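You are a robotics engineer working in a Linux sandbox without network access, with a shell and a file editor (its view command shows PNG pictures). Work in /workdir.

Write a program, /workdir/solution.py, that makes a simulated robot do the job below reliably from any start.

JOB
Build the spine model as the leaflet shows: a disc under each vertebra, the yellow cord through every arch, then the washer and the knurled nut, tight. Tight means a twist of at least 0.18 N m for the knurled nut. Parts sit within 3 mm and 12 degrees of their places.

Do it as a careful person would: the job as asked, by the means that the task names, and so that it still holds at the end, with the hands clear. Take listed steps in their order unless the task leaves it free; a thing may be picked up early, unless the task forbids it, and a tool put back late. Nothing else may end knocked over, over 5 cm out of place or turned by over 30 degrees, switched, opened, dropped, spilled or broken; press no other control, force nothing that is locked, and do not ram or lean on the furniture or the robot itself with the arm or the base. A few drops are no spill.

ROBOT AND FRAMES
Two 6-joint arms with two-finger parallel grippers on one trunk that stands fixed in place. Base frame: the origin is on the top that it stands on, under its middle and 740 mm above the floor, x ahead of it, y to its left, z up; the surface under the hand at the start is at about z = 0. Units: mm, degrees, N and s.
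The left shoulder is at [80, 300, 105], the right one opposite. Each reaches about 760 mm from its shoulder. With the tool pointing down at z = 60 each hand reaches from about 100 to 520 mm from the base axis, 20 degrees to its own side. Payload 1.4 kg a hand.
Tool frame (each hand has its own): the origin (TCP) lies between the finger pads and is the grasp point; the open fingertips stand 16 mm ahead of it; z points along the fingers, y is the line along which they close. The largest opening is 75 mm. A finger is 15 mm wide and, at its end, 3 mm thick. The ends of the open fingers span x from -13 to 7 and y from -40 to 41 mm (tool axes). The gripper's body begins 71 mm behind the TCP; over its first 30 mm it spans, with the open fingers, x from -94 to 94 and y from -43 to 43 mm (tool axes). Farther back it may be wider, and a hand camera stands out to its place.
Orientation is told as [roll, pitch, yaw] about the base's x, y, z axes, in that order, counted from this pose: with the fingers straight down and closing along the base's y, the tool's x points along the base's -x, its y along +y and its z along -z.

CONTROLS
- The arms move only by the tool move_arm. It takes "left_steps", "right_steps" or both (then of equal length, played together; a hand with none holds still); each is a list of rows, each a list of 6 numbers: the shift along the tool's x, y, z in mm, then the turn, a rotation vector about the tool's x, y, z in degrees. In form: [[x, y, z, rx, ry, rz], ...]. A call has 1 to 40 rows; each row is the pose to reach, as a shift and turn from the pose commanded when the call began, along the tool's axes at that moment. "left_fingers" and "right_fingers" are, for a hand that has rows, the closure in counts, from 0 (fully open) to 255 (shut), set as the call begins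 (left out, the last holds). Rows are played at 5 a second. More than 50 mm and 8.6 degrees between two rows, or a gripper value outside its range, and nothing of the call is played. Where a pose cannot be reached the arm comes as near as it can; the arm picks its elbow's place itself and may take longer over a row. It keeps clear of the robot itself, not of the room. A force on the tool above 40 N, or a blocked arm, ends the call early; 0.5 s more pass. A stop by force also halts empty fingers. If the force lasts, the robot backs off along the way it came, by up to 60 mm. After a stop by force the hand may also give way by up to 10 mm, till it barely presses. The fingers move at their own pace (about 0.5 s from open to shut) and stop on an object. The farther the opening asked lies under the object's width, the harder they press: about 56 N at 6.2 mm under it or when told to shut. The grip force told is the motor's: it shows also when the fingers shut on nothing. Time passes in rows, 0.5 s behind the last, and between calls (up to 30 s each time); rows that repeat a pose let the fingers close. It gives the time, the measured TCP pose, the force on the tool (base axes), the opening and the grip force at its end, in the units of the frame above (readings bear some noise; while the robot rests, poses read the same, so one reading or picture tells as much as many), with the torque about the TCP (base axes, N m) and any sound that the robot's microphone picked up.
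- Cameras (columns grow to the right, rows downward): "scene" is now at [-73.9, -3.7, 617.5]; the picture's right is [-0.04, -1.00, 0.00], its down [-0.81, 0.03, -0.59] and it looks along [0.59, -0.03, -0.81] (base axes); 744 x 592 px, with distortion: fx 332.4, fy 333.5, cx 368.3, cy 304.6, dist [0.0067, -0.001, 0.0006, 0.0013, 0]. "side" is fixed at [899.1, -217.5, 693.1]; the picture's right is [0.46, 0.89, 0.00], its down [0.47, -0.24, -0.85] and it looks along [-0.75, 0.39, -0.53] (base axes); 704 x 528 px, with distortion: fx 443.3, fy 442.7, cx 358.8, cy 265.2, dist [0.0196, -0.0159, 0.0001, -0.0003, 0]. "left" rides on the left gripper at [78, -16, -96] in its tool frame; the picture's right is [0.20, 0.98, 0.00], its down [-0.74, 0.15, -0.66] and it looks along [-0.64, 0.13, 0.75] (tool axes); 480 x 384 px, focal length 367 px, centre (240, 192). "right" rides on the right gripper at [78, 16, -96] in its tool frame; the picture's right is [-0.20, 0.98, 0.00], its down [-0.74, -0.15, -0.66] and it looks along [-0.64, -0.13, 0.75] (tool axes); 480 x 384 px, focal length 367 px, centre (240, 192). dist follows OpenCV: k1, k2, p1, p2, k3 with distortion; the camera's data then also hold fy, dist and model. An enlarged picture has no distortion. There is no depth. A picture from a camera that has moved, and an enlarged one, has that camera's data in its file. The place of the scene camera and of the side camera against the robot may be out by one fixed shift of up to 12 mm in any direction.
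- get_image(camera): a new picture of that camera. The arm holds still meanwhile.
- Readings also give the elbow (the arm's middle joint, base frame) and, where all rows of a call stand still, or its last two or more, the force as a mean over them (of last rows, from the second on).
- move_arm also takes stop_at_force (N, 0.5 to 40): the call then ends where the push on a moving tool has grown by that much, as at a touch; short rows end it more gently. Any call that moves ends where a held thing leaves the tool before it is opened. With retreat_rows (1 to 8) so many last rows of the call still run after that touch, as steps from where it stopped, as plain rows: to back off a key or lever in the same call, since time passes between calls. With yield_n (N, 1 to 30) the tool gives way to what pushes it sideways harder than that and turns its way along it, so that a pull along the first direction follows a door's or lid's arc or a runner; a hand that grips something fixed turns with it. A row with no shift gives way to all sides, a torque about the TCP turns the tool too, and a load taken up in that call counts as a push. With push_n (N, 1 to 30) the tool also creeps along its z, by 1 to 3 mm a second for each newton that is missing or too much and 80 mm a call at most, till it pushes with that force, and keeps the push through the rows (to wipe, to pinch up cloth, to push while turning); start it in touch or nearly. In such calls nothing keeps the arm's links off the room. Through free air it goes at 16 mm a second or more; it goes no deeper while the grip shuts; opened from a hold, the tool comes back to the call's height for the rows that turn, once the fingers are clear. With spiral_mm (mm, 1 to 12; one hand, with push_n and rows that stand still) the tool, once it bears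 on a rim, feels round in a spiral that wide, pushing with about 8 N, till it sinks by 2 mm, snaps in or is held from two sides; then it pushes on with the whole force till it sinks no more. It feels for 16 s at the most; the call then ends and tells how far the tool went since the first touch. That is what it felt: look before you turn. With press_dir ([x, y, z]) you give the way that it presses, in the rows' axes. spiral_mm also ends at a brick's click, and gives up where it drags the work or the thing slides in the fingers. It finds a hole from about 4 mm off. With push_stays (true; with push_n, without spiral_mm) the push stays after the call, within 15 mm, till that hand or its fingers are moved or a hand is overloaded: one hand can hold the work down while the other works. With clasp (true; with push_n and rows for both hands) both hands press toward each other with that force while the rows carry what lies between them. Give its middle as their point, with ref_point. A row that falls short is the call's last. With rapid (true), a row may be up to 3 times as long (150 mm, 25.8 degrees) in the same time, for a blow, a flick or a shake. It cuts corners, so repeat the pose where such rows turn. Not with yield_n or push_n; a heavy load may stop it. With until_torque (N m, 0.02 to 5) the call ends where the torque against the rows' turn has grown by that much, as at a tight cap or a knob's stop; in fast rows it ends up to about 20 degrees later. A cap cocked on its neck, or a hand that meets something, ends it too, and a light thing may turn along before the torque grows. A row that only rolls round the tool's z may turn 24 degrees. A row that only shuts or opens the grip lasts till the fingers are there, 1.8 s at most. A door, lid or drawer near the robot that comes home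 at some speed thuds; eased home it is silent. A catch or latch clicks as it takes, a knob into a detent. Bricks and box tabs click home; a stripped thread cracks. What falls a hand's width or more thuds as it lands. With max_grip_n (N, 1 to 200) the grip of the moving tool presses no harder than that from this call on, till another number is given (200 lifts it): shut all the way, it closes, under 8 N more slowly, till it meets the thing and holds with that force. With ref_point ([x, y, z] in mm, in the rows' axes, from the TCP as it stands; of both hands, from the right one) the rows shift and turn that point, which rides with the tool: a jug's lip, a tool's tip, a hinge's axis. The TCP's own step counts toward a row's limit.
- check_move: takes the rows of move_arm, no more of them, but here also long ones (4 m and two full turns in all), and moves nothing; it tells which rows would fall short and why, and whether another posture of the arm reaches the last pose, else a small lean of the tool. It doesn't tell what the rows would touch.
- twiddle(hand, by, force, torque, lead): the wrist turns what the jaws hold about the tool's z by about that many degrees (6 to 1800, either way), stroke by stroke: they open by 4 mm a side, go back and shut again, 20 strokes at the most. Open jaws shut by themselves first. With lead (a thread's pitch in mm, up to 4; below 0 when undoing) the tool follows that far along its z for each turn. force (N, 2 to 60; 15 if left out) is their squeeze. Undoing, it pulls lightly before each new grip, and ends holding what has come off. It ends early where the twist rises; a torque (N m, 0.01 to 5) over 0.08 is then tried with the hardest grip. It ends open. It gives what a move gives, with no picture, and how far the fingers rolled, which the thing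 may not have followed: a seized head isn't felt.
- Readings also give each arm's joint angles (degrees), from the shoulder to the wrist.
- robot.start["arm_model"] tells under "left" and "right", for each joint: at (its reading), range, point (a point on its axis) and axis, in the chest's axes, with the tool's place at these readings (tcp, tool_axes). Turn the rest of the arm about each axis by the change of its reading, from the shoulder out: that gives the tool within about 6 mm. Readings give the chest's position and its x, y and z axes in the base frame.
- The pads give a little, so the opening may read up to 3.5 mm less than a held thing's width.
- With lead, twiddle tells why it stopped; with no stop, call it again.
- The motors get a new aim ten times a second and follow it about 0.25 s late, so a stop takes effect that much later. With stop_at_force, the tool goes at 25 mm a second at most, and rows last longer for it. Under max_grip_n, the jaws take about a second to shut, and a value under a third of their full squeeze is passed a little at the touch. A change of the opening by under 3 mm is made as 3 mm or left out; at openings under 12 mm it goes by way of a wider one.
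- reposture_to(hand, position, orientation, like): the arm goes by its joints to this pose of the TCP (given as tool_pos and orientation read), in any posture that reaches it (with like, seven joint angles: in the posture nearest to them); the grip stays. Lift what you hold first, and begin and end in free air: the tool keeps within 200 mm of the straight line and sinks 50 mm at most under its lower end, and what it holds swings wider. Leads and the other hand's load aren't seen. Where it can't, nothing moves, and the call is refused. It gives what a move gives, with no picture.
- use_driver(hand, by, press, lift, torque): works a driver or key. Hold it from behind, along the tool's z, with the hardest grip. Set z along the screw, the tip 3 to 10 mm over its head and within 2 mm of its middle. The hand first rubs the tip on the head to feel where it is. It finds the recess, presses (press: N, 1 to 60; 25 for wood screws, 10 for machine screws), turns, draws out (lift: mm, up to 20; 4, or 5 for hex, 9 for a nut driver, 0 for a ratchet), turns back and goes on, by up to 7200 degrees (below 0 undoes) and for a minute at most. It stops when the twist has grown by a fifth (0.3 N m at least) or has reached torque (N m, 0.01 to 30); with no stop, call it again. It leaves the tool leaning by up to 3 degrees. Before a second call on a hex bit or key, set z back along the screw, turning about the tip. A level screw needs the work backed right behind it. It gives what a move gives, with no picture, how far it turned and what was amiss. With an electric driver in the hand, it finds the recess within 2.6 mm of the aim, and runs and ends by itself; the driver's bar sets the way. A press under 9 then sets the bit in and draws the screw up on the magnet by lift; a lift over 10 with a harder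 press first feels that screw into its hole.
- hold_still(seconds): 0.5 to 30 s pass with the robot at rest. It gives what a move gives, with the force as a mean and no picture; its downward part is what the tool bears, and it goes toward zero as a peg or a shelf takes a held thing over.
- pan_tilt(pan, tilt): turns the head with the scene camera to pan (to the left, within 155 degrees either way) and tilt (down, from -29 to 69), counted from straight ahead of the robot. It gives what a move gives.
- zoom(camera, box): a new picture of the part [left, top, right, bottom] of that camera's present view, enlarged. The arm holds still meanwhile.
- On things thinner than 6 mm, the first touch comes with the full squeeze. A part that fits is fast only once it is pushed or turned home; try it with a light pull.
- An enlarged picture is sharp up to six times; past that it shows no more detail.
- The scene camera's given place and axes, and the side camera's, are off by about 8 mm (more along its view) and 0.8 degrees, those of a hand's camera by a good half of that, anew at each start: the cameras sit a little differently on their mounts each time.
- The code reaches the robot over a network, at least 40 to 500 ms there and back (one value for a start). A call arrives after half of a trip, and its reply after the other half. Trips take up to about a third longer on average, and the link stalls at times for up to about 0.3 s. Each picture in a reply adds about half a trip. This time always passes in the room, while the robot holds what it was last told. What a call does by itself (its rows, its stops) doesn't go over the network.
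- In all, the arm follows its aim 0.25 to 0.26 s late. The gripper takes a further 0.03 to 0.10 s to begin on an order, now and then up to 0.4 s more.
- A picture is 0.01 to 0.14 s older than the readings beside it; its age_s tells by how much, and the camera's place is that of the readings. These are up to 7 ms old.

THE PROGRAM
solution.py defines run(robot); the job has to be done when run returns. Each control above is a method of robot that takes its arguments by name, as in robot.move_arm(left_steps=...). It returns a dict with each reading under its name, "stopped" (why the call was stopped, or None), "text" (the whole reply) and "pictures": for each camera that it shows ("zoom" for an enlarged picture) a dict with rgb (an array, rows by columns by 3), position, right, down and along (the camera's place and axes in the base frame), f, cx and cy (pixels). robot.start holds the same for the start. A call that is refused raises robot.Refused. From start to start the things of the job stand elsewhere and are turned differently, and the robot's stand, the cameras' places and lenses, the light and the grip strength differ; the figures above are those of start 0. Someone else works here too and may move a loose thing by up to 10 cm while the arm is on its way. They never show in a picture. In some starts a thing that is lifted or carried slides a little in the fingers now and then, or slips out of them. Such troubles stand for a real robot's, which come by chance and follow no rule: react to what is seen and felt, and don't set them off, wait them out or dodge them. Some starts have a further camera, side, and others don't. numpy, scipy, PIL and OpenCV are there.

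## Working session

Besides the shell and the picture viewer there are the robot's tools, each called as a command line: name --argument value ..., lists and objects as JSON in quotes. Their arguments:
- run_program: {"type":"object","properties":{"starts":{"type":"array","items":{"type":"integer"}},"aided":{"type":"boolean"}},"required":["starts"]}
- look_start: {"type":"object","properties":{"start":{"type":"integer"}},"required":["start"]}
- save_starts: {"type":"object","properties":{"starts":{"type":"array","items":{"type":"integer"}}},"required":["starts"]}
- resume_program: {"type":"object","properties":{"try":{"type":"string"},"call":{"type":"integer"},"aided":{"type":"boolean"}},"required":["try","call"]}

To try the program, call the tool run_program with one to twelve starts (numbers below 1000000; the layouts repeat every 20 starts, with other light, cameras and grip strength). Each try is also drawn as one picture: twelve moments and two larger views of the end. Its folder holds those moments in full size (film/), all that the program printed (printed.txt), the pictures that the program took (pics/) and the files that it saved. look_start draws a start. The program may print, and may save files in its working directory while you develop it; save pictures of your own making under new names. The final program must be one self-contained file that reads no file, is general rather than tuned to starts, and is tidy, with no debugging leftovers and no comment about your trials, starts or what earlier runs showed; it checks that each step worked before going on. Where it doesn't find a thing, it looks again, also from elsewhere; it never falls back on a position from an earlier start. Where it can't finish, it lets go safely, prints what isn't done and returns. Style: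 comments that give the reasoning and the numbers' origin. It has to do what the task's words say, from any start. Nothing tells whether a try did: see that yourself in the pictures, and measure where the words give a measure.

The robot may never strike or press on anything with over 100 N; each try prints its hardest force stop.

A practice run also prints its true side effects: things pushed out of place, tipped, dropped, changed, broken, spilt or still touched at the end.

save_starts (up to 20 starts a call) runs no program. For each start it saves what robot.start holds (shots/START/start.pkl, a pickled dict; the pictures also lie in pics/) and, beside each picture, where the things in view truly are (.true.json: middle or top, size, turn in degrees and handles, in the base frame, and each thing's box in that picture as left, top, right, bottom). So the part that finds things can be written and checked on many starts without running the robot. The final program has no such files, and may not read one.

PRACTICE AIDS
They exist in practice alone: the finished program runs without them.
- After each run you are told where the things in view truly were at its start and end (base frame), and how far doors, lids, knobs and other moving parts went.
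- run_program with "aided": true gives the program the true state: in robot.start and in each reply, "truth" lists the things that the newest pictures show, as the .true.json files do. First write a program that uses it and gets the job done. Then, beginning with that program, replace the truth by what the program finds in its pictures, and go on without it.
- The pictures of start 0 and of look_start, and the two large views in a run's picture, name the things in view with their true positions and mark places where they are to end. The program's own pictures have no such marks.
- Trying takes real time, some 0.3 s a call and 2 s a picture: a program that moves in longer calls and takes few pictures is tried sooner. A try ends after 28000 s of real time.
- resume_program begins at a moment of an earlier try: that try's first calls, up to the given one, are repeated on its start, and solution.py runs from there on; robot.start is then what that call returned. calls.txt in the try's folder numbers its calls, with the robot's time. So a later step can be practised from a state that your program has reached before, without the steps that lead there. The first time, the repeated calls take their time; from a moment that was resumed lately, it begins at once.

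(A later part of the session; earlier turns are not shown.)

run_program --starts '[60,61,64,67,70,73,74,76,78,62,65,69]'

```text
start 60: the program ran to its end; ended at 691 s after 372 calls; force stops 0; side effects: none; picture: runs/035_start60/film.png
truly, at the start (base frame, mm): spine stand middle [293.0, 81.0, 129.0], turned -85.0 degrees; spinal disc middle [226.0, 195.0, 14.0], turned -85.0 degrees; purple vertebra middle [418.0, -161.0, 22.0], turned 91.0 degrees; spinal disc middle [321.0, 309.0, 14.0], turned -85.0 degrees; blue vertebra middle [357.0, 207.0, 22.0], turned -95.0 degrees; spinal disc middle [529.0, 340.0, 4.0], turned -108.0 degrees; green vertebra middle [256.0, -63.0, 22.0], turned -80.0 degrees; spinal disc middle [223.0, -161.0, 14.0], turned -85.0 degrees; orange vertebra middle [225.0, 284.0, 22.0], turned -93.0 degrees; spinal disc middle [316.0, -186.0, 14.0], turned -105.0 degrees; red vertebra middle [364.0, -38.0, 22.0], turned -91.0 degrees; thick washer middle [445.0, 237.0, 12.0], turned 64.0 degrees; knurled nut middle [425.0, 100.0, 18.0], turned -105.0 degrees; muscle stimulator middle [318.0, -301.0, 59.0], turned 4.0 degrees; green lead middle [453.0, -380.0, 13.0]; electrotherapy board middle [453.0, -383.0, 5.0], turned 4.0 degrees
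truly, at the end (base frame, mm): spine stand middle [294.0, 81.0, 129.0], turned -85.0 degrees; spinal disc middle [281.0, 80.0, 76.0], turned -132.0 degrees; purple vertebra middle [308.0, 82.0, 91.0], turned -86.0 degrees; spinal disc middle [281.0, 80.0, 138.0], turned -102.0 degrees; blue vertebra middle [307.0, 82.0, 122.0], turned -86.0 degrees; spinal disc middle [529.0, 340.0, 4.0], turned -108.0 degrees; green vertebra middle [308.0, 82.0, 153.0], turned -85.0 degrees; spinal disc middle [281.0, 80.0, 107.0], turned -40.0 degrees; orange vertebra middle [308.0, 82.0, 184.0], turned -85.0 degrees; spinal disc middle [282.0, 80.0, 168.0], turned -41.0 degrees; red vertebra middle [364.0, -38.0, 22.0], turned -91.0 degrees; thick washer middle [445.0, 237.0, 12.0], turned 64.0 degrees; knurled nut middle [425.0, 100.0, 18.0], turned -105.0 degrees; red plug middle [230.0, -488.0, 17.0], turned 94.0 degrees; blue plug middle [232.0, -518.0, 17.0], turned 96.0 degrees; black plug middle [228.0, -457.0, 17.0], turned 98.0 degrees
Not done: no hand can get at the disc. Still to go on: disc, red vertebra, washer, nut; the nut is not tight.

start 61: the program ran to its end; ended at 1517 s after 797 calls; force stops 0; side effects: sp base is still touched; picture: runs/035_start61/film.png
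truly, at the start (base frame, mm): spine stand middle [349.0, -18.0, 129.0], turned -85.0 degrees; spinal disc middle [281.0, 96.0, 14.0], turned -85.0 degrees; purple vertebra middle [477.0, -218.0, 22.0], turned -75.0 degrees; spinal disc middle [376.0, 210.0, 14.0], turned -85.0 degrees; blue vertebra middle [412.0, 108.0, 22.0], turned -95.0 degrees; spinal disc middle [452.0, 207.0, 14.0], turned -85.0 degrees; green vertebra middle [273.0, -156.0, 22.0], turned 176.0 degrees; spinal disc middle [289.0, -289.0, 14.0], turned 172.0 degrees; orange vertebra middle [248.0, 187.0, 22.0], turned 20.0 degrees; spinal disc middle [368.0, -249.0, 14.0], turned -85.0 degrees; red vertebra middle [420.0, -137.0, 22.0], turned -91.0 degrees; thick washer middle [475.0, 69.0, 12.0], turned -85.0 degrees; knurled nut middle [502.0, -103.0, 18.0], turned -77.0 degrees; muscle stimulator middle [375.0, -382.0, 59.0], turned 5.0 degrees; blue shorts middle [517.0, 439.0, 33.0], its own corners (two of the hem, then the upper outer ends) [[568.0, 435.0, 1.0], [551.0, 553.0, 1.0], [442.0, 556.0, 5.0], [430.0, 405.0, 3.0]], the middle of its top edge [491.0, 515.0, 1.0], 19% lying open; green lead middle [513.0, -458.0, 13.0]
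truly, at the end (base frame, mm): spine stand middle [341.0, -25.0, 129.0], turned -96.0 degrees; spinal disc middle [328.0, -23.0, 107.0], turned -82.0 degrees; purple vertebra middle [355.0, -23.0, 91.0], turned -89.0 degrees; spinal disc middle [328.0, -24.0, 138.0], turned -114.0 degrees; blue vertebra middle [355.0, -27.0, 122.0], turned -96.0 degrees; spinal disc middle [328.0, -24.0, 169.0], turned -113.0 degrees; green vertebra middle [355.0, -26.0, 153.0], turned -97.0 degrees; spinal disc middle [328.0, -23.0, 200.0], turned -116.0 degrees; orange vertebra middle [355.0, -27.0, 184.0], turned -97.0 degrees; spinal disc middle [329.0, -23.0, 76.0], turned -85.0 degrees; red vertebra middle [354.0, -26.0, 215.0], turned -96.0 degrees; thick washer middle [328.0, -23.0, 229.0], turned -140.0 degrees; knurled nut middle [329.0, -23.0, 238.0], turned -161.0 degrees; spine model board middle [367.0, -16.0, 5.0], turned -85.0 degrees; muscle stimulator middle [375.0, -382.0, 59.0], turned 5.0 degrees; spine model leaflet middle [643.0, -6.0, 133.0], turned -86.0 degrees
STOP real time is up

start 64: the program ran to its end; ended at 1349 s after 603 calls; force stops 0; side effects: none; picture: runs/035_start64/film.png
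truly, at the start (base frame, mm): spine stand middle [266.0, 10.0, 129.0], turned 97.0 degrees; spinal disc middle [258.0, 130.0, 14.0], turned 72.0 degrees; purple vertebra middle [456.0, -201.0, 22.0], turned -79.0 degrees; spinal disc middle [375.0, 265.0, 14.0], turned 116.0 degrees; blue vertebra middle [418.0, 129.0, 22.0], turned -99.0 degrees; spinal disc middle [454.0, 248.0, 14.0], turned -89.0 degrees; green vertebra middle [247.0, -144.0, 21.0], turned 90.0 degrees; spinal disc middle [255.0, -228.0, 14.0], turned -89.0 degrees; orange vertebra middle [274.0, 260.0, 22.0], turned 1.0 degrees; spinal disc middle [345.0, -224.0, 14.0], turned -89.0 degrees; red vertebra middle [405.0, -116.0, 22.0], turned -95.0 degrees; thick washer middle [477.0, 84.0, 12.0], turned -89.0 degrees; knurled nut middle [507.0, -43.0, 18.0], turned -146.0 degrees; muscle stimulator middle [341.0, -357.0, 59.0], turned 1.0 degrees; green lead middle [472.0, -444.0, 13.0]; electrotherapy board middle [472.0, -446.0, 5.0], turned 1.0 degrees
truly, at the end (base frame, mm): spine stand middle [266.0, 8.0, 129.0], turned 97.0 degrees; spinal disc middle [278.0, 10.0, 107.0], turned 114.0 degrees; purple vertebra middle [252.0, 9.0, 91.0], turned 92.0 degrees; spinal disc middle [278.0, 10.0, 169.0], turned 125.0 degrees; blue vertebra middle [252.0, 9.0, 122.0], turned 92.0 degrees; spinal disc middle [278.0, 10.0, 200.0], turned -108.0 degrees; green vertebra middle [252.0, 9.0, 153.0], turned 92.0 degrees; spinal disc middle [277.0, 10.0, 76.0], turned -21.0 degrees; orange vertebra middle [252.0, 9.0, 184.0], turned 92.0 degrees; spinal disc middle [278.0, 10.0, 138.0], turned -79.0 degrees; red vertebra middle [252.0, 9.0, 215.0], turned 92.0 degrees; thick washer middle [278.0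, 10.0, 229.0], turned -142.0 degrees; knurled nut middle [278.0, 10.0, 238.0], turned 173.0 degrees; spine model board middle [363.0, 8.0, 5.0], turned -89.0 degrees; spine model leaflet middle [637.0, 11.0, 133.0], turned -89.0 degrees; muscle stimulator middle [341.0, -357.0, 59.0], turned 1.0 degrees
Not done: the right arm finds no free way. Still to go on: nothing; the nut is not tight.

start 67: the program ran to its end; ended at 1065 s after 574 calls; force stops 0; side effects: none; picture: runs/035_start67/film.png
truly, at the start (base frame, mm): spine stand middle [323.0, 6.0, 129.0], turned -89.0 degrees; spinal disc middle [264.0, 125.0, 14.0], turned -89.0 degrees; purple vertebra middle [436.0, -202.0, 22.0], turned -79.0 degrees; spinal disc middle [367.0, 232.0, 14.0], turned -89.0 degrees; blue vertebra middle [395.0, 128.0, 22.0], turned -99.0 degrees; spinal disc middle [496.0, 272.0, 11.0], turned 47.0 degrees; green vertebra middle [275.0, -134.0, 22.0], turned -84.0 degrees; spinal disc middle [247.0, -261.0, 14.0], turned 175.0 degrees; orange vertebra middle [268.0, 214.0, 22.0], turned -97.0 degrees; spinal disc middle [326.0, -255.0, 14.0], turned 58.0 degrees; red vertebra middle [385.0, -117.0, 22.0], turned -95.0 degrees; thick washer middle [485.0, 199.0, 12.0], turned 174.0 degrees; knurled nut middle [467.0, 0.0, 18.0], turned 130.0 degrees; muscle stimulator middle [327.0, -372.0, 59.0], turned 1.0 degrees; green lead middle [459.0, -456.0, 13.0]; blue shorts middle [522.0, 438.0, 33.0], its own corners (two of the hem, then the upper outer ends) [[573.0, 431.0, 1.0], [564.0, 550.0, 1.0], [455.0, 560.0, 5.0], [433.0, 410.0, 3.0]], the middle of its top edge [502.0, 516.0, 1.0], 19% lying open
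truly, at the end (base frame, mm): spine stand middle [323.0, 6.0, 129.0], turned -89.0 degrees; spinal disc middle [312.0, 6.0, 76.0], turned -61.0 degrees; purple vertebra middle [338.0, 4.0, 91.0], turned -95.0 degrees; spinal disc middle [311.0, 7.0, 107.0], turned -108.0 degrees; blue vertebra middle [338.0, 6.0, 122.0], turned -89.0 degrees; spinal disc middle [311.0, 6.0, 138.0], turned -32.0 degrees; green vertebra middle [338.0, 6.0, 153.0], turned -89.0 degrees; spinal disc middle [311.0, 5.0, 200.0], turned -104.0 degrees; orange vertebra middle [338.0, 6.0, 184.0], turned -88.0 degrees; red vertebra middle [337.0, 5.0, 215.0], turned -90.0 degrees; thick washer middle [311.0, 5.0, 229.0], turned 127.0 degrees; knurled nut middle [311.0, 6.0, 238.0], turned 54.0 degrees; spine model board middle [341.0, 7.0, 5.0], turned -89.0 degrees; yellow plug middle [231.0, -493.0, 17.0], turned 92.0 degrees; green plug middle [230.0, -462.0, 17.0], turned 92.0 degrees; black plug middle [232.0, -524.0, 17.0], turned 95.0 degrees
Not done: the left arm finds no free way. Still to go on: nothing; the nut is not tight.

start 70: the program ran to its end; ended at 1467 s after 763 calls; force stops 0; side effects: none; picture: runs/035_start70/film.png
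truly, at the start (base frame, mm): spine stand middle [330.0, -18.0, 129.0], turned -93.0 degrees; spinal disc middle [291.0, 115.0, 14.0], turned -76.0 degrees; purple vertebra middle [427.0, -234.0, 22.0], turned -83.0 degrees; spinal disc middle [393.0, 222.0, 14.0], turned -131.0 degrees; blue vertebra middle [412.0, 98.0, 22.0], turned -103.0 degrees; spinal disc middle [488.0, 207.0, 14.0], turned -158.0 degrees; green vertebra middle [272.0, -154.0, 22.0], turned -88.0 degrees; spinal disc middle [252.0, -250.0, 14.0], turned -161.0 degrees; orange vertebra middle [259.0, 249.0, 24.0], turned 173.0 degrees; spinal disc middle [328.0, -286.0, 14.0], turned -70.0 degrees; red vertebra middle [383.0, -146.0, 22.0], turned -99.0 degrees; thick washer middle [554.0, 217.0, 2.0], turned 56.0 degrees; knurled nut middle [487.0, -77.0, 18.0], turned -70.0 degrees; muscle stimulator middle [302.0, -382.0, 59.0], turned -3.0 degrees; suction unit middle [562.0, -397.0, 59.0], turned -3.0 degrees; green lead middle [427.0, -477.0, 13.0]
truly, at the end (base frame, mm): spine stand middle [330.0, -18.0, 129.0], turned -95.0 degrees; spinal disc middle [319.0, -17.0, 107.0], turned -69.0 degrees; purple vertebra middle [344.0, -21.0, 91.0], turned -101.0 degrees; spinal disc middle [317.0, -17.0, 138.0], turned 169.0 degrees; blue vertebra middle [344.0, -22.0, 122.0], turned -101.0 degrees; spinal disc middle [318.0, -17.0, 169.0], turned 172.0 degrees; green vertebra middle [344.0, -19.0, 153.0], turned -96.0 degrees; spinal disc middle [318.0, -16.0, 76.0], turned -99.0 degrees; orange vertebra middle [345.0, -21.0, 184.0], turned -98.0 degrees; spinal disc middle [318.0, -17.0, 200.0], turned 20.0 degrees; red vertebra middle [344.0, -21.0, 215.0], turned -98.0 degrees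; thick washer middle [317.0, -17.0, 229.0], turned 27.0 degrees; knurled nut middle [318.0, -17.0, 238.0], turned -167.0 degrees; yellow plug middle [197.0, -495.0, 17.0], turned 87.0 degrees; green plug middle [199.0, -464.0, 17.0], turned 87.0 degrees; muscle stimulator middle [302.0, -382.0, 59.0], turned -3.0 degrees
Not done: the left arm cannot reach along its way. Still to go on: nothing; the nut is not tight.

start 73: the program ran to its end; ended at 517 s after 343 calls; force stops 0; side effects: none; picture: runs/035_start73/film.png
truly, at the start (base frame, mm): spine stand middle [345.0, 12.0, 129.0], turned -89.0 degrees; spinal disc middle [270.0, 113.0, 14.0], turned -82.0 degrees; purple vertebra middle [458.0, -196.0, 22.0], turned -79.0 degrees; spinal disc middle [367.0, 285.0, 13.0], turned 69.0 degrees; blue vertebra middle [417.0, 134.0, 22.0], turned -99.0 degrees; spinal disc middle [624.0, 286.0, 4.0], turned 112.0 degrees; green vertebra middle [297.0, -128.0, 22.0], turned -84.0 degrees; spinal disc middle [286.0, -225.0, 14.0], turned -21.0 degrees; orange vertebra middle [269.0, 253.0, 22.0], turned -147.0 degrees; spinal disc middle [361.0, -256.0, 14.0], turned 76.0 degrees; red vertebra middle [407.0, -112.0, 22.0], turned -95.0 degrees; thick washer middle [477.0, 89.0, 12.0], turned -89.0 degrees; knurled nut middle [500.0, -60.0, 18.0], turned 157.0 degrees; muscle stimulator middle [344.0, -353.0, 59.0], turned 1.0 degrees; electrotherapy board middle [476.0, -441.0, 5.0], turned 1.0 degrees; yellow lead middle [476.0, -470.0, 13.0]
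truly, at the end (base frame, mm): spine stand middle [345.0, 12.0, 129.0], turned -89.0 degrees; spinal disc middle [333.0, 12.0, 107.0], turned -49.0 degrees; purple vertebra middle [359.0, 13.0, 91.0], turned -88.0 degrees; spinal disc middle [333.0, 12.0, 138.0], turned 18.0 degrees; blue vertebra middle [359.0, 12.0, 122.0], turned -89.0 degrees; spinal disc middle [624.0, 286.0, 4.0], turned 112.0 degrees; green vertebra middle [360.0, 13.0, 153.0], turned -88.0 degrees; spinal disc middle [332.0, 12.0, 76.0], turned 31.0 degrees; orange vertebra middle [360.0, 12.0, 184.0], turned -89.0 degrees; spinal disc middle [333.0, 11.0, 168.0], turned -179.0 degrees; red vertebra middle [407.0, -112.0, 22.0], turned -95.0 degrees; thick washer middle [477.0, 89.0, 12.0], turned -89.0 degrees; knurled nut middle [500.0, -60.0, 18.0], turned 157.0 degrees; yellow plug middle [248.0, -474.0, 17.0], turned 91.0 degrees; green plug middle [247.0, -443.0, 17.0], turned 91.0 degrees; muscle stimulator middle [344.0, -353.0, 59.0], turned 1.0 degrees
Not done: no hand can get at the disc. Still to go on: disc, red vertebra, washer, nut; the nut is not tight.

start 74: the program ran to its end; ended at 616 s after 399 calls; force stops 0; side effects: none; picture: runs/035_start74/film.png
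truly, at the start (base frame, mm): spine stand middle [316.0, 11.0, 129.0], turned -90.0 degrees; spinal disc middle [265.0, 157.0, 14.0], turned 108.0 degrees; purple vertebra middle [425.0, -199.0, 22.0], turned -80.0 degrees; spinal disc middle [354.0, 272.0, 14.0], turned -48.0 degrees; blue vertebra middle [390.0, 132.0, 22.0], turned -100.0 degrees; spinal disc middle [448.0, 249.0, 14.0], turned -122.0 degrees; green vertebra middle [265.0, -128.0, 22.0], turned -85.0 degrees; spinal disc middle [219.0, -236.0, 14.0], turned 170.0 degrees; orange vertebra middle [246.0, 298.0, 17.0], turned -54.0 degrees; spinal disc middle [313.0, -221.0, 14.0], turned -90.0 degrees; red vertebra middle [375.0, -114.0, 22.0], turned -96.0 degrees; thick washer middle [496.0, 283.0, 2.0], turned 77.0 degrees; knurled nut middle [474.0, 12.0, 18.0], turned -23.0 degrees; muscle stimulator middle [308.0, -354.0, 59.0], turned 0.0 degrees; green lead middle [438.0, -442.0, 13.0]; electrotherapy board middle [438.0, -444.0, 5.0], turned 0.0 degrees
truly, at the end (base frame, mm): spine stand middle [316.0, 11.0, 129.0], turned -90.0 degrees; spinal disc middle [303.0, 12.0, 138.0], turned 125.0 degrees; purple vertebra middle [331.0, 10.0, 91.0], turned -92.0 degrees; spinal disc middle [303.0, 12.0, 168.0], turned -99.0 degrees; blue vertebra middle [330.0, 13.0, 122.0], turned -85.0 degrees; spinal disc middle [304.0, 11.0, 199.0], turned -153.0 degrees; green vertebra middle [330.0, 11.0, 153.0], turned -91.0 degrees; spinal disc middle [304.0, 12.0, 76.0], turned -123.0 degrees; orange vertebra middle [331.0, 12.0, 184.0], turned -90.0 degrees; spinal disc middle [304.0, 11.0, 107.0], turned -86.0 degrees; red vertebra middle [330.0, 10.0, 215.0], turned -93.0 degrees; thick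 washer middle [496.0, 283.0, 2.0], turned 77.0 degrees; knurled nut middle [474.0, 12.0, 18.0], turned -23.0 degrees; black plug middle [209.0, -503.0, 17.0], turned 94.0 degrees; yellow plug middle [209.0, -473.0, 17.0], turned 90.0 degrees; red plug middle [209.0, -535.0, 17.0], turned 90.0 degrees
Not done: no hand can get at the washer. Still to go on: washer, nut; the nut is not tight.

start 76: the program ran to its end; ended at 1140 s after 588 calls; force stops 0; side effects: none; picture: runs/035_start76/film.png
truly, at the start (base frame, mm): spine stand middle [353.0, -27.0, 129.0], turned -94.0 degrees; spinal disc middle [283.0, 90.0, 14.0], turned 156.0 degrees; purple vertebra middle [448.0, -244.0, 22.0], turned -84.0 degrees; spinal disc middle [416.0, 195.0, 14.0], turned -94.0 degrees; blue vertebra middle [435.0, 88.0, 22.0], turned -104.0 degrees; spinal disc middle [499.0, 198.0, 14.0], turned -160.0 degrees; green vertebra middle [293.0, -163.0, 22.0], turned -89.0 degrees; spinal disc middle [270.0, -283.0, 14.0], turned 177.0 degrees; orange vertebra middle [317.0, 185.0, 22.0], turned -102.0 degrees; spinal disc middle [335.0, -258.0, 14.0], turned -94.0 degrees; red vertebra middle [404.0, -155.0, 22.0], turned -100.0 degrees; thick washer middle [582.0, 203.0, 2.0], turned -99.0 degrees; knurled nut middle [477.0, -68.0, 18.0], turned 76.0 degrees; muscle stimulator middle [318.0, -375.0, 59.0], turned -4.0 degrees; green lead middle [441.0, -473.0, 13.0]; suction unit middle [577.0, -395.0, 59.0], turned -4.0 degrees
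truly, at the end (base frame, mm): spine stand middle [354.0, -27.0, 129.0], turned -94.0 degrees; spinal disc middle [342.0, -25.0, 76.0], turned 158.0 degrees; purple vertebra middle [367.0, -29.0, 91.0], turned -96.0 degrees; spinal disc middle [342.0, -26.0, 107.0], turned -119.0 degrees; blue vertebra middle [368.0, -27.0, 122.0], turned -93.0 degrees; spinal disc middle [341.0, -26.0, 138.0], turned -173.0 degrees; green vertebra middle [368.0, -28.0, 153.0], turned -94.0 degrees; spinal disc middle [341.0, -26.0, 200.0], turned -86.0 degrees; orange vertebra middle [367.0, -29.0, 184.0], turned -96.0 degrees; spinal disc middle [341.0, -26.0, 169.0], turned -43.0 degrees; red vertebra middle [368.0, -28.0, 215.0], turned -95.0 degrees; thick washer middle [341.0, -26.0, 229.0], turned -128.0 degrees; knurled nut middle [342.0, -26.0, 238.0], turned -1.0 degrees; yellow plug middle [210.0, -486.0, 17.0], turned 86.0 degrees; spine model board middle [371.0, -28.0, 5.0], turned -94.0 degrees; black plug middle [208.0, -517.0, 17.0], turned 89.0 degrees
Not done: the left arm finds no free way. Still to go on: nothing; the nut is not tight.

start 78: the program ran to its end; ended at 1112 s after 618 calls; force stops 0; side effects: none; picture: runs/035_start78/film.png
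truly, at the start (base frame, mm): spine stand middle [360.0, 63.0, 129.0], turned -97.0 degrees; spinal disc middle [317.0, 188.0, 14.0], turned -97.0 degrees; purple vertebra middle [469.0, -185.0, 22.0], turned 172.0 degrees; spinal disc middle [434.0, 281.0, 14.0], turned -97.0 degrees; blue vertebra middle [448.0, 174.0, 22.0], turned -107.0 degrees; spinal disc middle [532.0, 289.0, 14.0], turned 36.0 degrees; green vertebra middle [294.0, -70.0, 22.0], turned -92.0 degrees; spinal disc middle [242.0, -160.0, 14.0], turned -97.0 degrees; orange vertebra middle [331.0, 292.0, 22.0], turned -104.0 degrees; spinal disc middle [313.0, -162.0, 14.0], turned 92.0 degrees; red vertebra middle [405.0, -68.0, 22.0], turned -103.0 degrees; thick washer middle [501.0, 122.0, 12.0], turned -97.0 degrees; knurled nut middle [487.0, 41.0, 18.0], turned 177.0 degrees; muscle stimulator middle [312.0, -299.0, 59.0], turned -6.0 degrees; green lead middle [431.0, -401.0, 13.0]; electrotherapy board middle [430.0, -403.0, 5.0], turned -7.0 degrees
truly, at the end (base frame, mm): spine stand middle [361.0, 63.0, 129.0], turned -97.0 degrees; spinal disc middle [349.0, 65.0, 107.0], turned -115.0 degrees; purple vertebra middle [375.0, 62.0, 91.0], turned -95.0 degrees; spinal disc middle [348.0, 65.0, 169.0], turned -155.0 degrees; blue vertebra middle [375.0, 61.0, 122.0], turned -97.0 degrees; spinal disc middle [348.0, 65.0, 200.0], turned -28.0 degrees; green vertebra middle [375.0, 61.0, 153.0], turned -98.0 degrees; spinal disc middle [348.0, 65.0, 76.0], turned -67.0 degrees; orange vertebra middle [375.0, 61.0, 184.0], turned -98.0 degrees; spinal disc middle [349.0, 64.0, 138.0], turned 164.0 degrees; red vertebra middle [375.0, 60.0, 215.0], turned -97.0 degrees; thick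 washer middle [349.0, 64.0, 229.0], turned -123.0 degrees; knurled nut middle [349.0, 64.0, 238.0], turned 119.0 degrees; blue plug middle [189.0, -499.0, 17.0], turned 86.0 degrees; red plug middle [193.0, -468.0, 17.0], turned 84.0 degrees; spine model board middle [379.0, 61.0, 5.0], turned -97.0 degrees
Not done: the left arm finds no free way. Still to go on: nothing; the nut is not tight.

start 62: the program ran to its end; ended at 1499 s after 719 calls; force stops 0; side effects: none; picture: runs/035_start62/film.png
truly, at the start (base frame, mm): spine stand middle [315.0, 14.0, 129.0], turned -88.0 degrees; spinal disc middle [253.0, 131.0, 14.0], turned -88.0 degrees; purple vertebra middle [433.0, -192.0, 22.0], turned -78.0 degrees; spinal disc middle [353.0, 241.0, 14.0], turned -88.0 degrees; blue vertebra middle [384.0, 137.0, 22.0], turned -98.0 degrees; spinal disc middle [469.0, 290.0, 13.0], turned 131.0 degrees; green vertebra middle [270.0, -128.0, 22.0], turned -83.0 degrees; spinal disc middle [233.0, -225.0, 14.0], turned -88.0 degrees; orange vertebra middle [267.0, 243.0, 22.0], turned 178.0 degrees; spinal disc middle [293.0, -222.0, 14.0], turned 1.0 degrees; red vertebra middle [380.0, -108.0, 22.0], turned -94.0 degrees; thick washer middle [467.0, 180.0, 12.0], turned -17.0 degrees; knurled nut middle [482.0, -32.0, 18.0], turned -76.0 degrees; muscle stimulator middle [324.0, -351.0, 59.0], turned 2.0 degrees; green lead middle [457.0, -433.0, 13.0]; electrotherapy board middle [457.0, -436.0, 5.0], turned 2.0 degrees
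truly, at the end (base frame, mm): spine stand middle [313.0, 14.0, 129.0], turned -91.0 degrees; spinal disc middle [301.0, 14.0, 76.0], turned -68.0 degrees; purple vertebra middle [328.0, 13.0, 91.0], turned -92.0 degrees; spinal disc middle [301.0, 15.0, 107.0], turned -109.0 degrees; blue vertebra middle [327.0, 13.0, 122.0], turned -91.0 degrees; spinal disc middle [302.0, 14.0, 200.0], turned 29.0 degrees; green vertebra middle [328.0, 13.0, 153.0], turned -92.0 degrees; orange vertebra middle [327.0, 14.0, 184.0], turned -90.0 degrees; red vertebra middle [328.0, 12.0, 215.0], turned -93.0 degrees; thick washer middle [301.0, 13.0, 229.0], turned -87.0 degrees; knurled nut middle [301.0, 14.0, 238.0], turned -169.0 degrees; spine model board middle [333.0, 15.0, 5.0], turned -88.0 degrees; yellow plug middle [230.0, -475.0, 17.0], turned 93.0 degrees; black plug middle [231.0, -505.0, 17.0], turned 96.0 degrees; green plug middle [229.0, -444.0, 17.0], turned 93.0 degrees; red plug middle [233.0, -536.0, 17.0], turned 93.0 degrees
Not done: the left arm finds no free way. Still to go on: nothing; the nut is not tight.

start 65: the program ran to its end; ended at 993 s after 526 calls; force stops 0; side effects: none; picture: runs/035_start65/film.png
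truly, at the start (base frame, mm): spine stand middle [279.0, 3.0, 129.0], turned -90.0 degrees; spinal disc middle [222.0, 123.0, 14.0], turned -90.0 degrees; purple vertebra middle [398.0, -231.0, 22.0], turned 80.0 degrees; spinal disc middle [327.0, 228.0, 14.0], turned -90.0 degrees; blue vertebra middle [353.0, 124.0, 22.0], turned -100.0 degrees; spinal disc middle [396.0, 254.0, 14.0], turned -44.0 degrees; green vertebra middle [229.0, -136.0, 22.0], turned -85.0 degrees; spinal disc middle [210.0, -238.0, 14.0], turned -106.0 degrees; orange vertebra middle [228.0, 212.0, 22.0], turned -98.0 degrees; spinal disc middle [277.0, -229.0, 14.0], turned -90.0 degrees; red vertebra middle [339.0, -121.0, 22.0], turned -96.0 degrees; thick washer middle [412.0, 78.0, 12.0], turned -90.0 degrees; knurled nut middle [439.0, -109.0, 18.0], turned -96.0 degrees; muscle stimulator middle [289.0, -390.0, 59.0], turned 1.0 degrees; blue shorts middle [491.0, 418.0, 33.0], its own corners (two of the hem, then the upper outer ends) [[542.0, 410.0, 1.0], [534.0, 530.0, 1.0], [425.0, 541.0, 5.0], [402.0, 391.0, 3.0]], the middle of its top edge [472.0, 496.0, 1.0], 19% lying open; suction unit middle [549.0, -386.0, 59.0], turned 1.0 degrees
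truly, at the end (base frame, mm): spine stand middle [279.0, 3.0, 129.0], turned -90.0 degrees; spinal disc middle [266.0, 3.0, 107.0], turned -47.0 degrees; purple vertebra middle [293.0, 4.0, 91.0], turned -89.0 degrees; spinal disc middle [267.0, 4.0, 168.0], turned -109.0 degrees; blue vertebra middle [293.0, 4.0, 122.0], turned -90.0 degrees; spinal disc middle [267.0, 3.0, 199.0], turned -61.0 degrees; green vertebra middle [294.0, 4.0, 153.0], turned -90.0 degrees; spinal disc middle [267.0, 4.0, 76.0], turned -28.0 degrees; orange vertebra middle [293.0, 4.0, 184.0], turned -88.0 degrees; spinal disc middle [267.0, 3.0, 138.0], turned -27.0 degrees; red vertebra middle [293.0, 2.0, 215.0], turned -93.0 degrees; thick washer middle [267.0, 4.0, 228.0], turned -57.0 degrees; knurled nut middle [267.0, 3.0, 244.0], turned -72.0 degrees; muscle stimulator middle [289.0, -390.0, 59.0], turned 1.0 degrees; yellow lead middle [421.0, -507.0, 13.0]; black lead middle [421.0, -537.0, 13.0]
Not done: the right arm stopped: right hand out of reach, approached as far as the arm can. Still to go on: nothing; the nut is not tight.

start 69: the program ran to its end; ended at 1169 s after 563 calls; force stops 0; side effects: none; picture: runs/035_start69/film.png
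truly, at the start (base frame, mm): spine stand middle [317.0, -2.0, 129.0], turned -86.0 degrees; spinal disc middle [261.0, 96.0, 14.0], turned 180.0 degrees; purple vertebra middle [441.0, -204.0, 22.0], turned -76.0 degrees; spinal disc middle [345.0, 269.0, 14.0], turned 85.0 degrees; blue vertebra middle [383.0, 123.0, 22.0], turned -96.0 degrees; spinal disc middle [544.0, 287.0, 4.0], turned 119.0 degrees; green vertebra middle [277.0, -145.0, 22.0], turned -81.0 degrees; spinal disc middle [242.0, -243.0, 14.0], turned -86.0 degrees; orange vertebra middle [254.0, 265.0, 22.0], turned 1.0 degrees; spinal disc middle [316.0, -251.0, 14.0], turned -103.0 degrees; red vertebra middle [386.0, -122.0, 22.0], turned -92.0 degrees; thick washer middle [445.0, 82.0, 12.0], turned -86.0 degrees; knurled nut middle [453.0, 21.0, 18.0], turned -61.0 degrees; muscle stimulator middle [337.0, -365.0, 59.0], turned 3.0 degrees; electrotherapy board middle [472.0, -448.0, 5.0], turned 3.0 degrees; blue shorts middle [509.0, 450.0, 33.0], its own corners (two of the hem, then the upper outer ends) [[561.0, 444.0, 1.0], [548.0, 563.0, 1.0], [439.0, 570.0, 5.0], [421.0, 420.0, 3.0]], the middle of its top edge [487.0, 528.0, 1.0], 19% lying open
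truly, at the end (base frame, mm): spine stand middle [318.0, -2.0, 129.0], turned -86.0 degrees; spinal disc middle [306.0, -3.0, 138.0], turned -149.0 degrees; purple vertebra middle [332.0, -2.0, 91.0], turned -87.0 degrees; spinal disc middle [306.0, -3.0, 107.0], turned 75.0 degrees; blue vertebra middle [333.0, -2.0, 122.0], turned -87.0 degrees; spinal disc middle [306.0, -3.0, 200.0], turned 75.0 degrees; green vertebra middle [333.0, -1.0, 153.0], turned -86.0 degrees; spinal disc middle [306.0, -3.0, 76.0], turned -10.0 degrees; orange vertebra middle [333.0, -2.0, 184.0], turned -86.0 degrees; spinal disc middle [306.0, -4.0, 169.0], turned -25.0 degrees; red vertebra middle [332.0, -2.0, 215.0], turned -87.0 degrees; thick washer middle [306.0, -4.0, 229.0], turned -130.0 degrees; knurled nut middle [306.0, -3.0, 238.0], turned -141.0 degrees; spine model board middle [336.0, -1.0, 5.0], turned -86.0 degrees; yellow plug middle [245.0, -489.0, 17.0], turned 93.0 degrees; black plug middle [246.0, -520.0, 17.0], turned 97.0 degrees
Not done: the left arm finds no free way. Still to go on: nothing; the nut is not tight.
```

```bash
cd /workdir; for s in 61 64 67 70 76 78 62 65 69; do echo == $s; awk '/seated nut/{p=1} p' runs/035_start$s/out.txt | grep -vE 'trim|checkpoint|base |stroke [0-9]{3,}' | head -24 | cut -c1-170 | sed -E 's/ +/ /g'; tail -1 runs/035_start$s/out.txt; done
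```

```text
== 61
[433 774s] seated nut 0.79 [ 1.97 -0.05 0.83] [ 0. 0. -2.35]
[443 795s] steady right [294.62 -70.43 37.91] [ 0.38 0.64 -0.67] [ 1.04 -0.33 1.71] 1.18 [-0.9, -0.2, 11.7]
[447 800s] swing left [13.82] [-114.18]
[452 809s] nut -114.18 0.73 [-0.16 -0.7 0.41] [332.23 -27.57 237.41]
[454 812s] nut -50.18 0.71 [ 3.26 -0.55 1.76] [335.65 -27.42 238.76]
[456 816s] nut 13.82 0.77 [0.78 1.26 0.69] [333.17 -25.62 237.69]
[577 1130s] tighten 0.04 [ 0. 0.07 0.15 -0.07 -0.19 0.24 0.3 0.17 0.29 0.21 0.36] 25.40 52.00
[577 1130s] stroke -12.58 82.42 25.40 0.28
[580 1135s] nut -114.18 0.60 [-3.14 -2.68 0.57] [330.54 -29.55 232.27]
[582 1139s] nut -50.18 0.61 [ 2.25 -2.53 2.22] [335.93 -29.39 233.91]
[584 1142s] nut 13.82 0.64 [0.01 1.92 1.03] [333.69 -24.94 232.73]
[585 1144s] TROUBLE the left arm cannot reach along its way
[603 1190s] steady right [294.62 -70.43 37.91] [ 0.38 0.64 -0.67] [-1.81 -0.95 2.16] 0.70 [-1.8, -0.6, 13.0]
[607 1195s] swing left [13.82] [-114.18]
[612 1206s] nut -114.18 0.60 [-3.24 -2.44 0.56] [330.44 -29.31 232.25]
[614 1210s] nut -50.18 0.58 [ 2.04 -1.82 2.08] [335.72 -28.69 233.78]
[616 1213s] nut 13.82 0.62 [0.33 2.09 1.23] [334.02 -24.78 232.92]
[644 1250s] tighten 0.03 [ 0. 0.23 0.05 -0.09 0.27 0.38] 25.40 52.20
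[644 1250s] stroke -95.01 42.37 25.40 0.32
[647 1255s] nut -114.18 0.64 [-2.75 -2.06 -0.43] [330.64 -29.65 232.5 ]
[649 1259s] nut -50.18 0.60 [ 2.44 -1.47 0.79] [335.83 -29.06 233.72]
[651 1262s] nut 13.82 0.62 [ 0.74 3.24 -0.01] [334.14 -24.35 232.92]
[652 1264s] TROUBLE the left arm cannot reach along its way
[670 1310s] steady right [294.62 -70.43 37.91] [ 0.38 0.64 -0.67] [-1.01 1.06 2.46] 1.15 [-0.4, 0.4, 13.1]
[797 1516s] cpu 96.67 wall 8403.39
== 64
[461 960s] seated nut 0.53 [ 0.06 -1.29 0.42] [0. 0. 4.48]
[471 983s] steady left [299.49 69.55 37.91] [ 0. -0.74 -0.67] [-1.14 -0.51 1.61] 1.35 [0.4, -0.4, 11.9]
[475 989s] swing right [118.32] [-9.68]
[480 998s] nut -9.68 0.70 [-1.26 0.92 0.27] [281.97 11.85 237.27]
[482 1002s] nut 54.32 0.70 [-0.29 1.57 1.39] [282.94 12.49 238.39]
[484 1006s] nut 118.32 0.71 [-1.69 0.83 -0.89] [281.54 11.75 236.11]
[594 1327s] tighten 0.02 [0. 0.18 0.1 0.12 0.23 0.3 0.22 0.34] 25.20 51.00
[594 1327s] stroke -14.25 49.47 25.20 0.28
[597 1332s] nut -9.68 0.56 [-1.41 -1.46 0.12] [280.74 10.57 231.39]
[599 1336s] nut 54.32 0.57 [ 0.32 -1.61 0.9 ] [282.47 10.42 232.18]
[601 1340s] nut 118.32 0.53 [-1.1 -2.52 -1.19] [281.05 9.51 230.08]
[602 1343s] TROUBLE the right arm cannot reach along its way
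[603 1349s] TROUBLE the right arm finds no free way
[603 1349s] TROUBLE the right arm finds no free way
[603 1349s] TROUBLE the right arm finds no free way
[603 1349s] GAVE UP the right arm finds no free way
[603 1349s] cpu 109.45 wall 6724.77
[603 1349s] cpu 109.45 wall 6724.77
== 67
[436 701s] seated nut 0.72 [0.15 0.49 0.09] [ 0. 0. -1.14]
[446 720s] steady right [278.02 -47.24 37.91] [ 0.49 0.56 -0.67] [-0.7 -1.55 1.41] 1.12 [-0.2, -0.3, 13.5]
[450 724s] swing left [13.75] [-114.25]
[455 733s] nut -114.25 0.75 [-1.84 -0.54 1.08] [300.67 7.86 238.08]
[457 736s] nut -50.25 0.68 [-0.31 -0.25 1.89] [302.2 8.14 238.89]
[459 739s] nut 13.75 0.75 [2.64 1.87 1.15] [305.15 10.27 238.15]
[565 1018s] tighten 0.03 [ 0. 0.12 0. -0.21 0.17 0.18 0.25 0.3 ] 25.20 51.10
[565 1018s] stroke -7.91 64.94 25.20 0.28
[568 1022s] nut -114.25 0.58 [-2.41 -2.21 0.37] [300.26 6.55 232.51]
[570 1025s] nut -50.25 0.62 [ 0.74 -1.6 1.04] [303.42 7.16 233.19]
[572 1028s] nut 13.75 0.60 [3.78 1.6 0.42] [306.46 10.36 232.56]
[573 1029s] TROUBLE the left arm cannot reach along its way
[573 1029s] TROUBLE the left arm finds no free way
[573 1029s] TROUBLE the left arm finds no free way
[573 1029s] TROUBLE the left arm finds no free way
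[573 1029s] GAVE UP the left arm finds no free way
[574 1065s] cpu 104.09 wall 5553.33
[574 1065s] cpu 104.09 wall 5553.33
== 70
[436 768s] seated nut 0.57 [ 1.24 -0.15 0.5 ] [ 0. 0. -3.]
[446 789s] steady right [283.45 -82.52 37.91] [ 0.38 0.64 -0.67] [-1.28 -2.77 2.53] 1.25 [-0.8, 0.8, 13.2]
[450 794s] swing left [11.69] [-116.31]
[455 802s] nut -116.31 0.66 [-1.03 -1.93 0.22] [314.46 -32.36 237.22]
[457 806s] nut -52.31 0.75 [ 0.34 -1.02 0.62] [315.83 -31.46 237.62]
[459 810s] nut 11.69 0.77 [-0.49 0.66 -0.47] [315. -29.78 236.53]
[585 1129s] tighten 0.03 [ 0. 0.11 0.12 0.19 0.21 0.23 0.21 0.24 -0.12 0.06 0.32 0.33] 25.40 53.60
[585 1129s] stroke -15.39 80.22 25.40 0.33
[588 1133s] nut -116.31 0.59 [-1.45 -0.56 0.17] [313.65 -31.76 231.39]
[590 1137s] nut -52.31 0.65 [ 1.11 -1.02 0.85] [316.21 -32.22 232.07]
[592 1140s] nut 11.69 0.65 [0.08 1.77 0.07] [315.17 -29.43 231.3 ]
[593 1142s] TROUBLE the left arm cannot reach along its way
[611 1183s] steady right [283.45 -82.52 37.91] [ 0.38 0.64 -0.67] [-0.1 -5.36 2.29] 1.27 [-0.5, 0.3, 13.2]
[615 1188s] swing left [11.69] [-116.31]
[620 1200s] nut -116.31 0.55 [-1.65 -1.82 0.67] [313.45 -33.02 231.9 ]
[622 1203s] nut -52.31 0.63 [ 0.45 -0.66 0.51] [315.54 -31.86 231.74]
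[624 1207s] nut 11.69 0.66 [-0.45 1.39 -0.31] [314.65 -29.82 230.92]
[641 1230s] tighten 0.02 [0. 0.33 0.38] 27.00 54.30
[641 1230s] stroke -95.61 18.95 27.00 0.35
[644 1235s] nut -116.31 0.61 [-0.85 -0.28 -0.38] [313.7 -31.85 231.35]
[646 1239s] nut -52.31 0.61 [ 1.83 -0.63 0.36] [316.38 -32.19 232.1 ]
[648 1242s] nut 11.69 0.65 [ 0.15 2.12 -0.84] [314.7 -29.45 230.89]
[649 1244s] TROUBLE the left arm cannot reach along its way
[667 1285s] steady right [283.45 -82.52 37.91] [ 0.38 0.64 -0.67] [ 2.07 -6.5 2.44] 1.27 [-0.5, 0.9, 13.0]
[763 1467s] cpu 94.86 wall 8005.33
== 76
[451 770s] seated nut 0.60 [-0.74 -0.83 -0.53] [ 0. 0. -0.93]
[461 789s] steady right [324.27 -76.78 37.91] [ 0.42 0.61 -0.67] [-0.3 -0.01 1.66] 1.17 [0.4, -0.9, 12.8]
[465 793s] swing left [16.23] [-111.77]
[470 802s] nut -111.77 0.60 [-1.69 -2.46 0.79] [351.48 -25.41 237.79]
[472 805s] nut -47.77 0.69 [ 0.78 -0.64 1.45] [353.94 -23.59 238.45]
[474 808s] nut 16.23 0.77 [-0.31 1.33 1.5 ] [352.86 -21.61 238.5 ]
[579 1092s] tighten 0.02 [0. 0.14 0.21 0.22 0.26 0.25 0.34] 26.70 55.70
[579 1092s] stroke -18.15 42.78 26.70 0.30
[582 1097s] nut -111.77 0.51 [-0.95 -2.29 -0.42] [351.81 -25.83 232.03]
[584 1100s] nut -47.77 0.62 [ 2.77 -1.12 0.5 ] [355.53 -24.66 232.95]
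[586 1103s] nut 16.23 0.62 [1.35 2.14 0.63] [354.11 -21.4 233.08]
[587 1105s] TROUBLE the left arm cannot reach along its way
[587 1105s] TROUBLE the left arm finds no free way
[587 1105s] TROUBLE the left arm finds no free way
[587 1105s] TROUBLE the left arm finds no free way
[587 1105s] GAVE UP the left arm finds no free way
[588 1140s] cpu 104.14 wall 5741.08
[588 1140s] cpu 104.14 wall 5741.08
== 78
[413 651s] seated nut 0.66 [-0.53 0.14 -0.49] [ 0. 0. -0.33]
[423 670s] steady right [318.13 11.8 37.91] [ 0.31 0.68 -0.67] [-0.1 2.23 0.39] 1.07 [0.7, -0.5, 14.1]
[427 675s] swing left [24.84] [-103.16]
[432 683s] nut -103.16 0.56 [-1.21 2.28 0.46] [348. 66.69 237.46]
[434 687s] nut -39.16 0.74 [-1.19 1.09 0.99] [348.01 65.5 237.99]
[436 690s] nut 24.84 0.78 [-0.92 1.7 1.2 ] [348.29 66.11 238.2 ]
[551 980s] tighten 0.03 [0. 0.17 0.15 0.2 0.21 0.24 0.23 0.28 0.31] 26.90 53.30
[551 980s] stroke -14.04 52.96 26.90 0.29
[554 985s] nut -103.16 0.57 [-0.38 -1.87 0.49] [347.72 64.23 232.48]
[556 988s] nut -39.16 0.61 [ 2.12 -1.16 1.25] [350.22 64.93 233.25]
[558 992s] nut 24.84 0.57 [1.1 0.88 0.5 ] [349.2 66.97 232.49]
[559 993s] TROUBLE the left arm cannot reach along its way
[561 1001s] TROUBLE the left arm stopped: left hand out of reach, approached as far as the arm can
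[579 1033s] steady right [318.13 11.8 37.91] [ 0.31 0.68 -0.67] [ 0.17 -1.11 0.55] 0.65 [0.0, 1.0, 13.4]
[583 1037s] swing left [24.84] [-103.16]
[588 1047s] nut -103.16 0.59 [-0.28 -1.23 0.83] [347.82 64.86 232.82]
[590 1051s] nut -39.16 0.60 [ 1.79 -0.98 1.14] [349.89 65.12 233.13]
[592 1054s] nut 24.84 0.56 [1.68 1.04 0.91] [349.78 67.14 232.9 ]
[609 1073s] tighten 0.02 [0. 0.33 0.37] 26.40 52.70
[609 1073s] stroke -67.01 19.56 26.40 0.35
[612 1079s] nut -103.16 0.58 [-0.97 -1.46 -0.03] [348.19 64.25 232.87]
[614 1082s] nut -39.16 0.64 [ 1.68 -1.19 0.48] [350.85 64.51 233.38]
[616 1085s] nut 24.84 0.60 [ 1.27 2.21 -0.02] [350.43 67.92 232.88]
[617 1087s] TROUBLE the left arm cannot reach along its way
[618 1112s] cpu 89.69 wall 5832.04
== 62
[470 925s] seated nut 0.62 [-1.26 -2.01 -1.26] [ 0. 0. -1.06]
[480 946s] steady right [286.07 -33.11 37.91] [ 0.48 0.57 -0.67] [-0.74 -3.77 0.87] 0.73 [0.3, -0.1, 12.6]
[484 951s] swing left [15.88] [-112.12]
[489 960s] nut -112.12 0.64 [-2.67 -2.2 0.11] [305.2 21.33 237.11]
[491 964s] nut -48.12 0.76 [-0.44 -2.03 1.97] [307.43 21.49 238.97]
[493 968s] nut 15.88 0.78 [-1. -1.11 1.24] [306.87 22.42 238.24]
[623 1302s] tighten 0.02 [ 0. 0.08 0.1 0.08 -0.01 0.18 0.17 0.24 0.17 0.15 0.29 0.27] 25.20 53.30
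[623 1302s] stroke -15.55 89.92 25.20 0.28
[626 1306s] nut -112.12 0.66 [-2.11 -1.85 -0. ] [304.39 19.9 232.24]
[628 1310s] nut -48.12 0.61 [ 2.26 -1.01 1.47] [308.76 20.74 233.71]
[630 1314s] nut 15.88 0.62 [0.99 1.76 0.5 ] [307.49 23.5 232.74]
[631 1316s] TROUBLE the left arm cannot reach along its way
[649 1359s] steady right [286.07 -33.11 37.91] [ 0.48 0.57 -0.67] [ 2.04 -1.24 0.6 ] 1.15 [0.1, -0.6, 13.0]
[653 1364s] swing left [15.88] [-112.12]
[658 1376s] nut -112.12 0.63 [-2.49 -2.57 0.11] [304.01 19.18 232.35]
[660 1379s] nut -48.12 0.60 [ 2.29 -0.77 1.67] [308.79 20.98 233.91]
[662 1383s] nut 15.88 0.63 [0.97 1.53 0.34] [307.47 23.27 232.58]
[710 1449s] tighten 0.04 [0. 0.21 0.26 0.28 0.24 0. 0. 0.15 0.24 0.38] 25.30 54.10
[710 1449s] stroke -105.46 67.58 25.30 0.31
[713 1453s] nut -112.12 0.64 [-4.42 -1.29 -0.59] [302.34 19.85 231.98]
[715 1457s] nut -48.12 0.62 [ 0.57 -0.53 1.39] [307.33 20.62 233.97]
[717 1461s] nut 15.88 0.63 [-1.1 2.14 -0.02] [305.66 23.29 232.56]
[718 1463s] TROUBLE the left arm cannot reach along its way
[718 1463s] TROUBLE the left arm finds no free way
[719 1499s] cpu 112.26 wall 7483.00
== 65
[449 853s] seated nut 0.58 [ 0.11 -1.11 -0.59] [ 0. 0. -1.3]
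[462 878s] TROUBLE the right arm stopped: right hand out of reach, approached as far as the arm can
[483 917s] TROUBLE the right arm stopped: right hand out of reach, approached as far as the arm can
[504 952s] TROUBLE the right arm stopped: right hand out of reach, approached as far as the arm can
[525 988s] TROUBLE the right arm stopped: right hand out of reach, approached as far as the arm can
[525 988s] GAVE UP the right arm stopped: right hand out of reach, approached as far as the arm can
[526 993s] cpu 69.30 wall 2050.49
[526 993s] cpu 69.30 wall 2050.49
== 69
[436 795s] seated nut 0.61 [ 0.89 -0.91 -0.54] [ 0. 0. -0.77]
[446 816s] steady right [293.45 -43.82 37.91] [ 0.5 0.55 -0.67] [ 0.1 -0.66 2. ] 0.85 [0.8, -0.3, 13.4]
[450 821s] swing left [15.56] [-112.44]
[455 830s] nut -112.44 0.72 [-1.43 -2.18 0.6 ] [313.15 10.75 237.6 ]
[457 834s] nut -48.44 0.65 [ 1.56 -1.43 1.89] [316.13 11.5 238.89]
[459 838s] nut 15.56 0.77 [0.04 0.15 1.05] [314.61 13.08 238.05]
[554 1119s] tighten 0.02 [0. 0.15 0.14 0.29 0.27] 25.10 54.30
[554 1119s] stroke -12.54 33.68 25.10 0.28
[557 1124s] nut -112.44 0.60 [-1.38 -2.92 0.35] [313.26 8.86 232.39]
[559 1128s] nut -48.44 0.60 [ 3.79 -1.93 1.97] [318.42 9.85 234.02]
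[561 1132s] nut 15.56 0.60 [2.41 2.1 1.43] [317.04 13.88 233.47]
[562 1133s] TROUBLE the left arm cannot reach along its way
[562 1133s] TROUBLE the left arm finds no free way
[562 1133s] TROUBLE the left arm finds no free way
[562 1133s] TROUBLE the left arm finds no free way
[562 1133s] GAVE UP the left arm finds no free way
[563 1169s] cpu 102.25 wall 5456.58
[563 1169s] cpu 102.25 wall 5456.58
```

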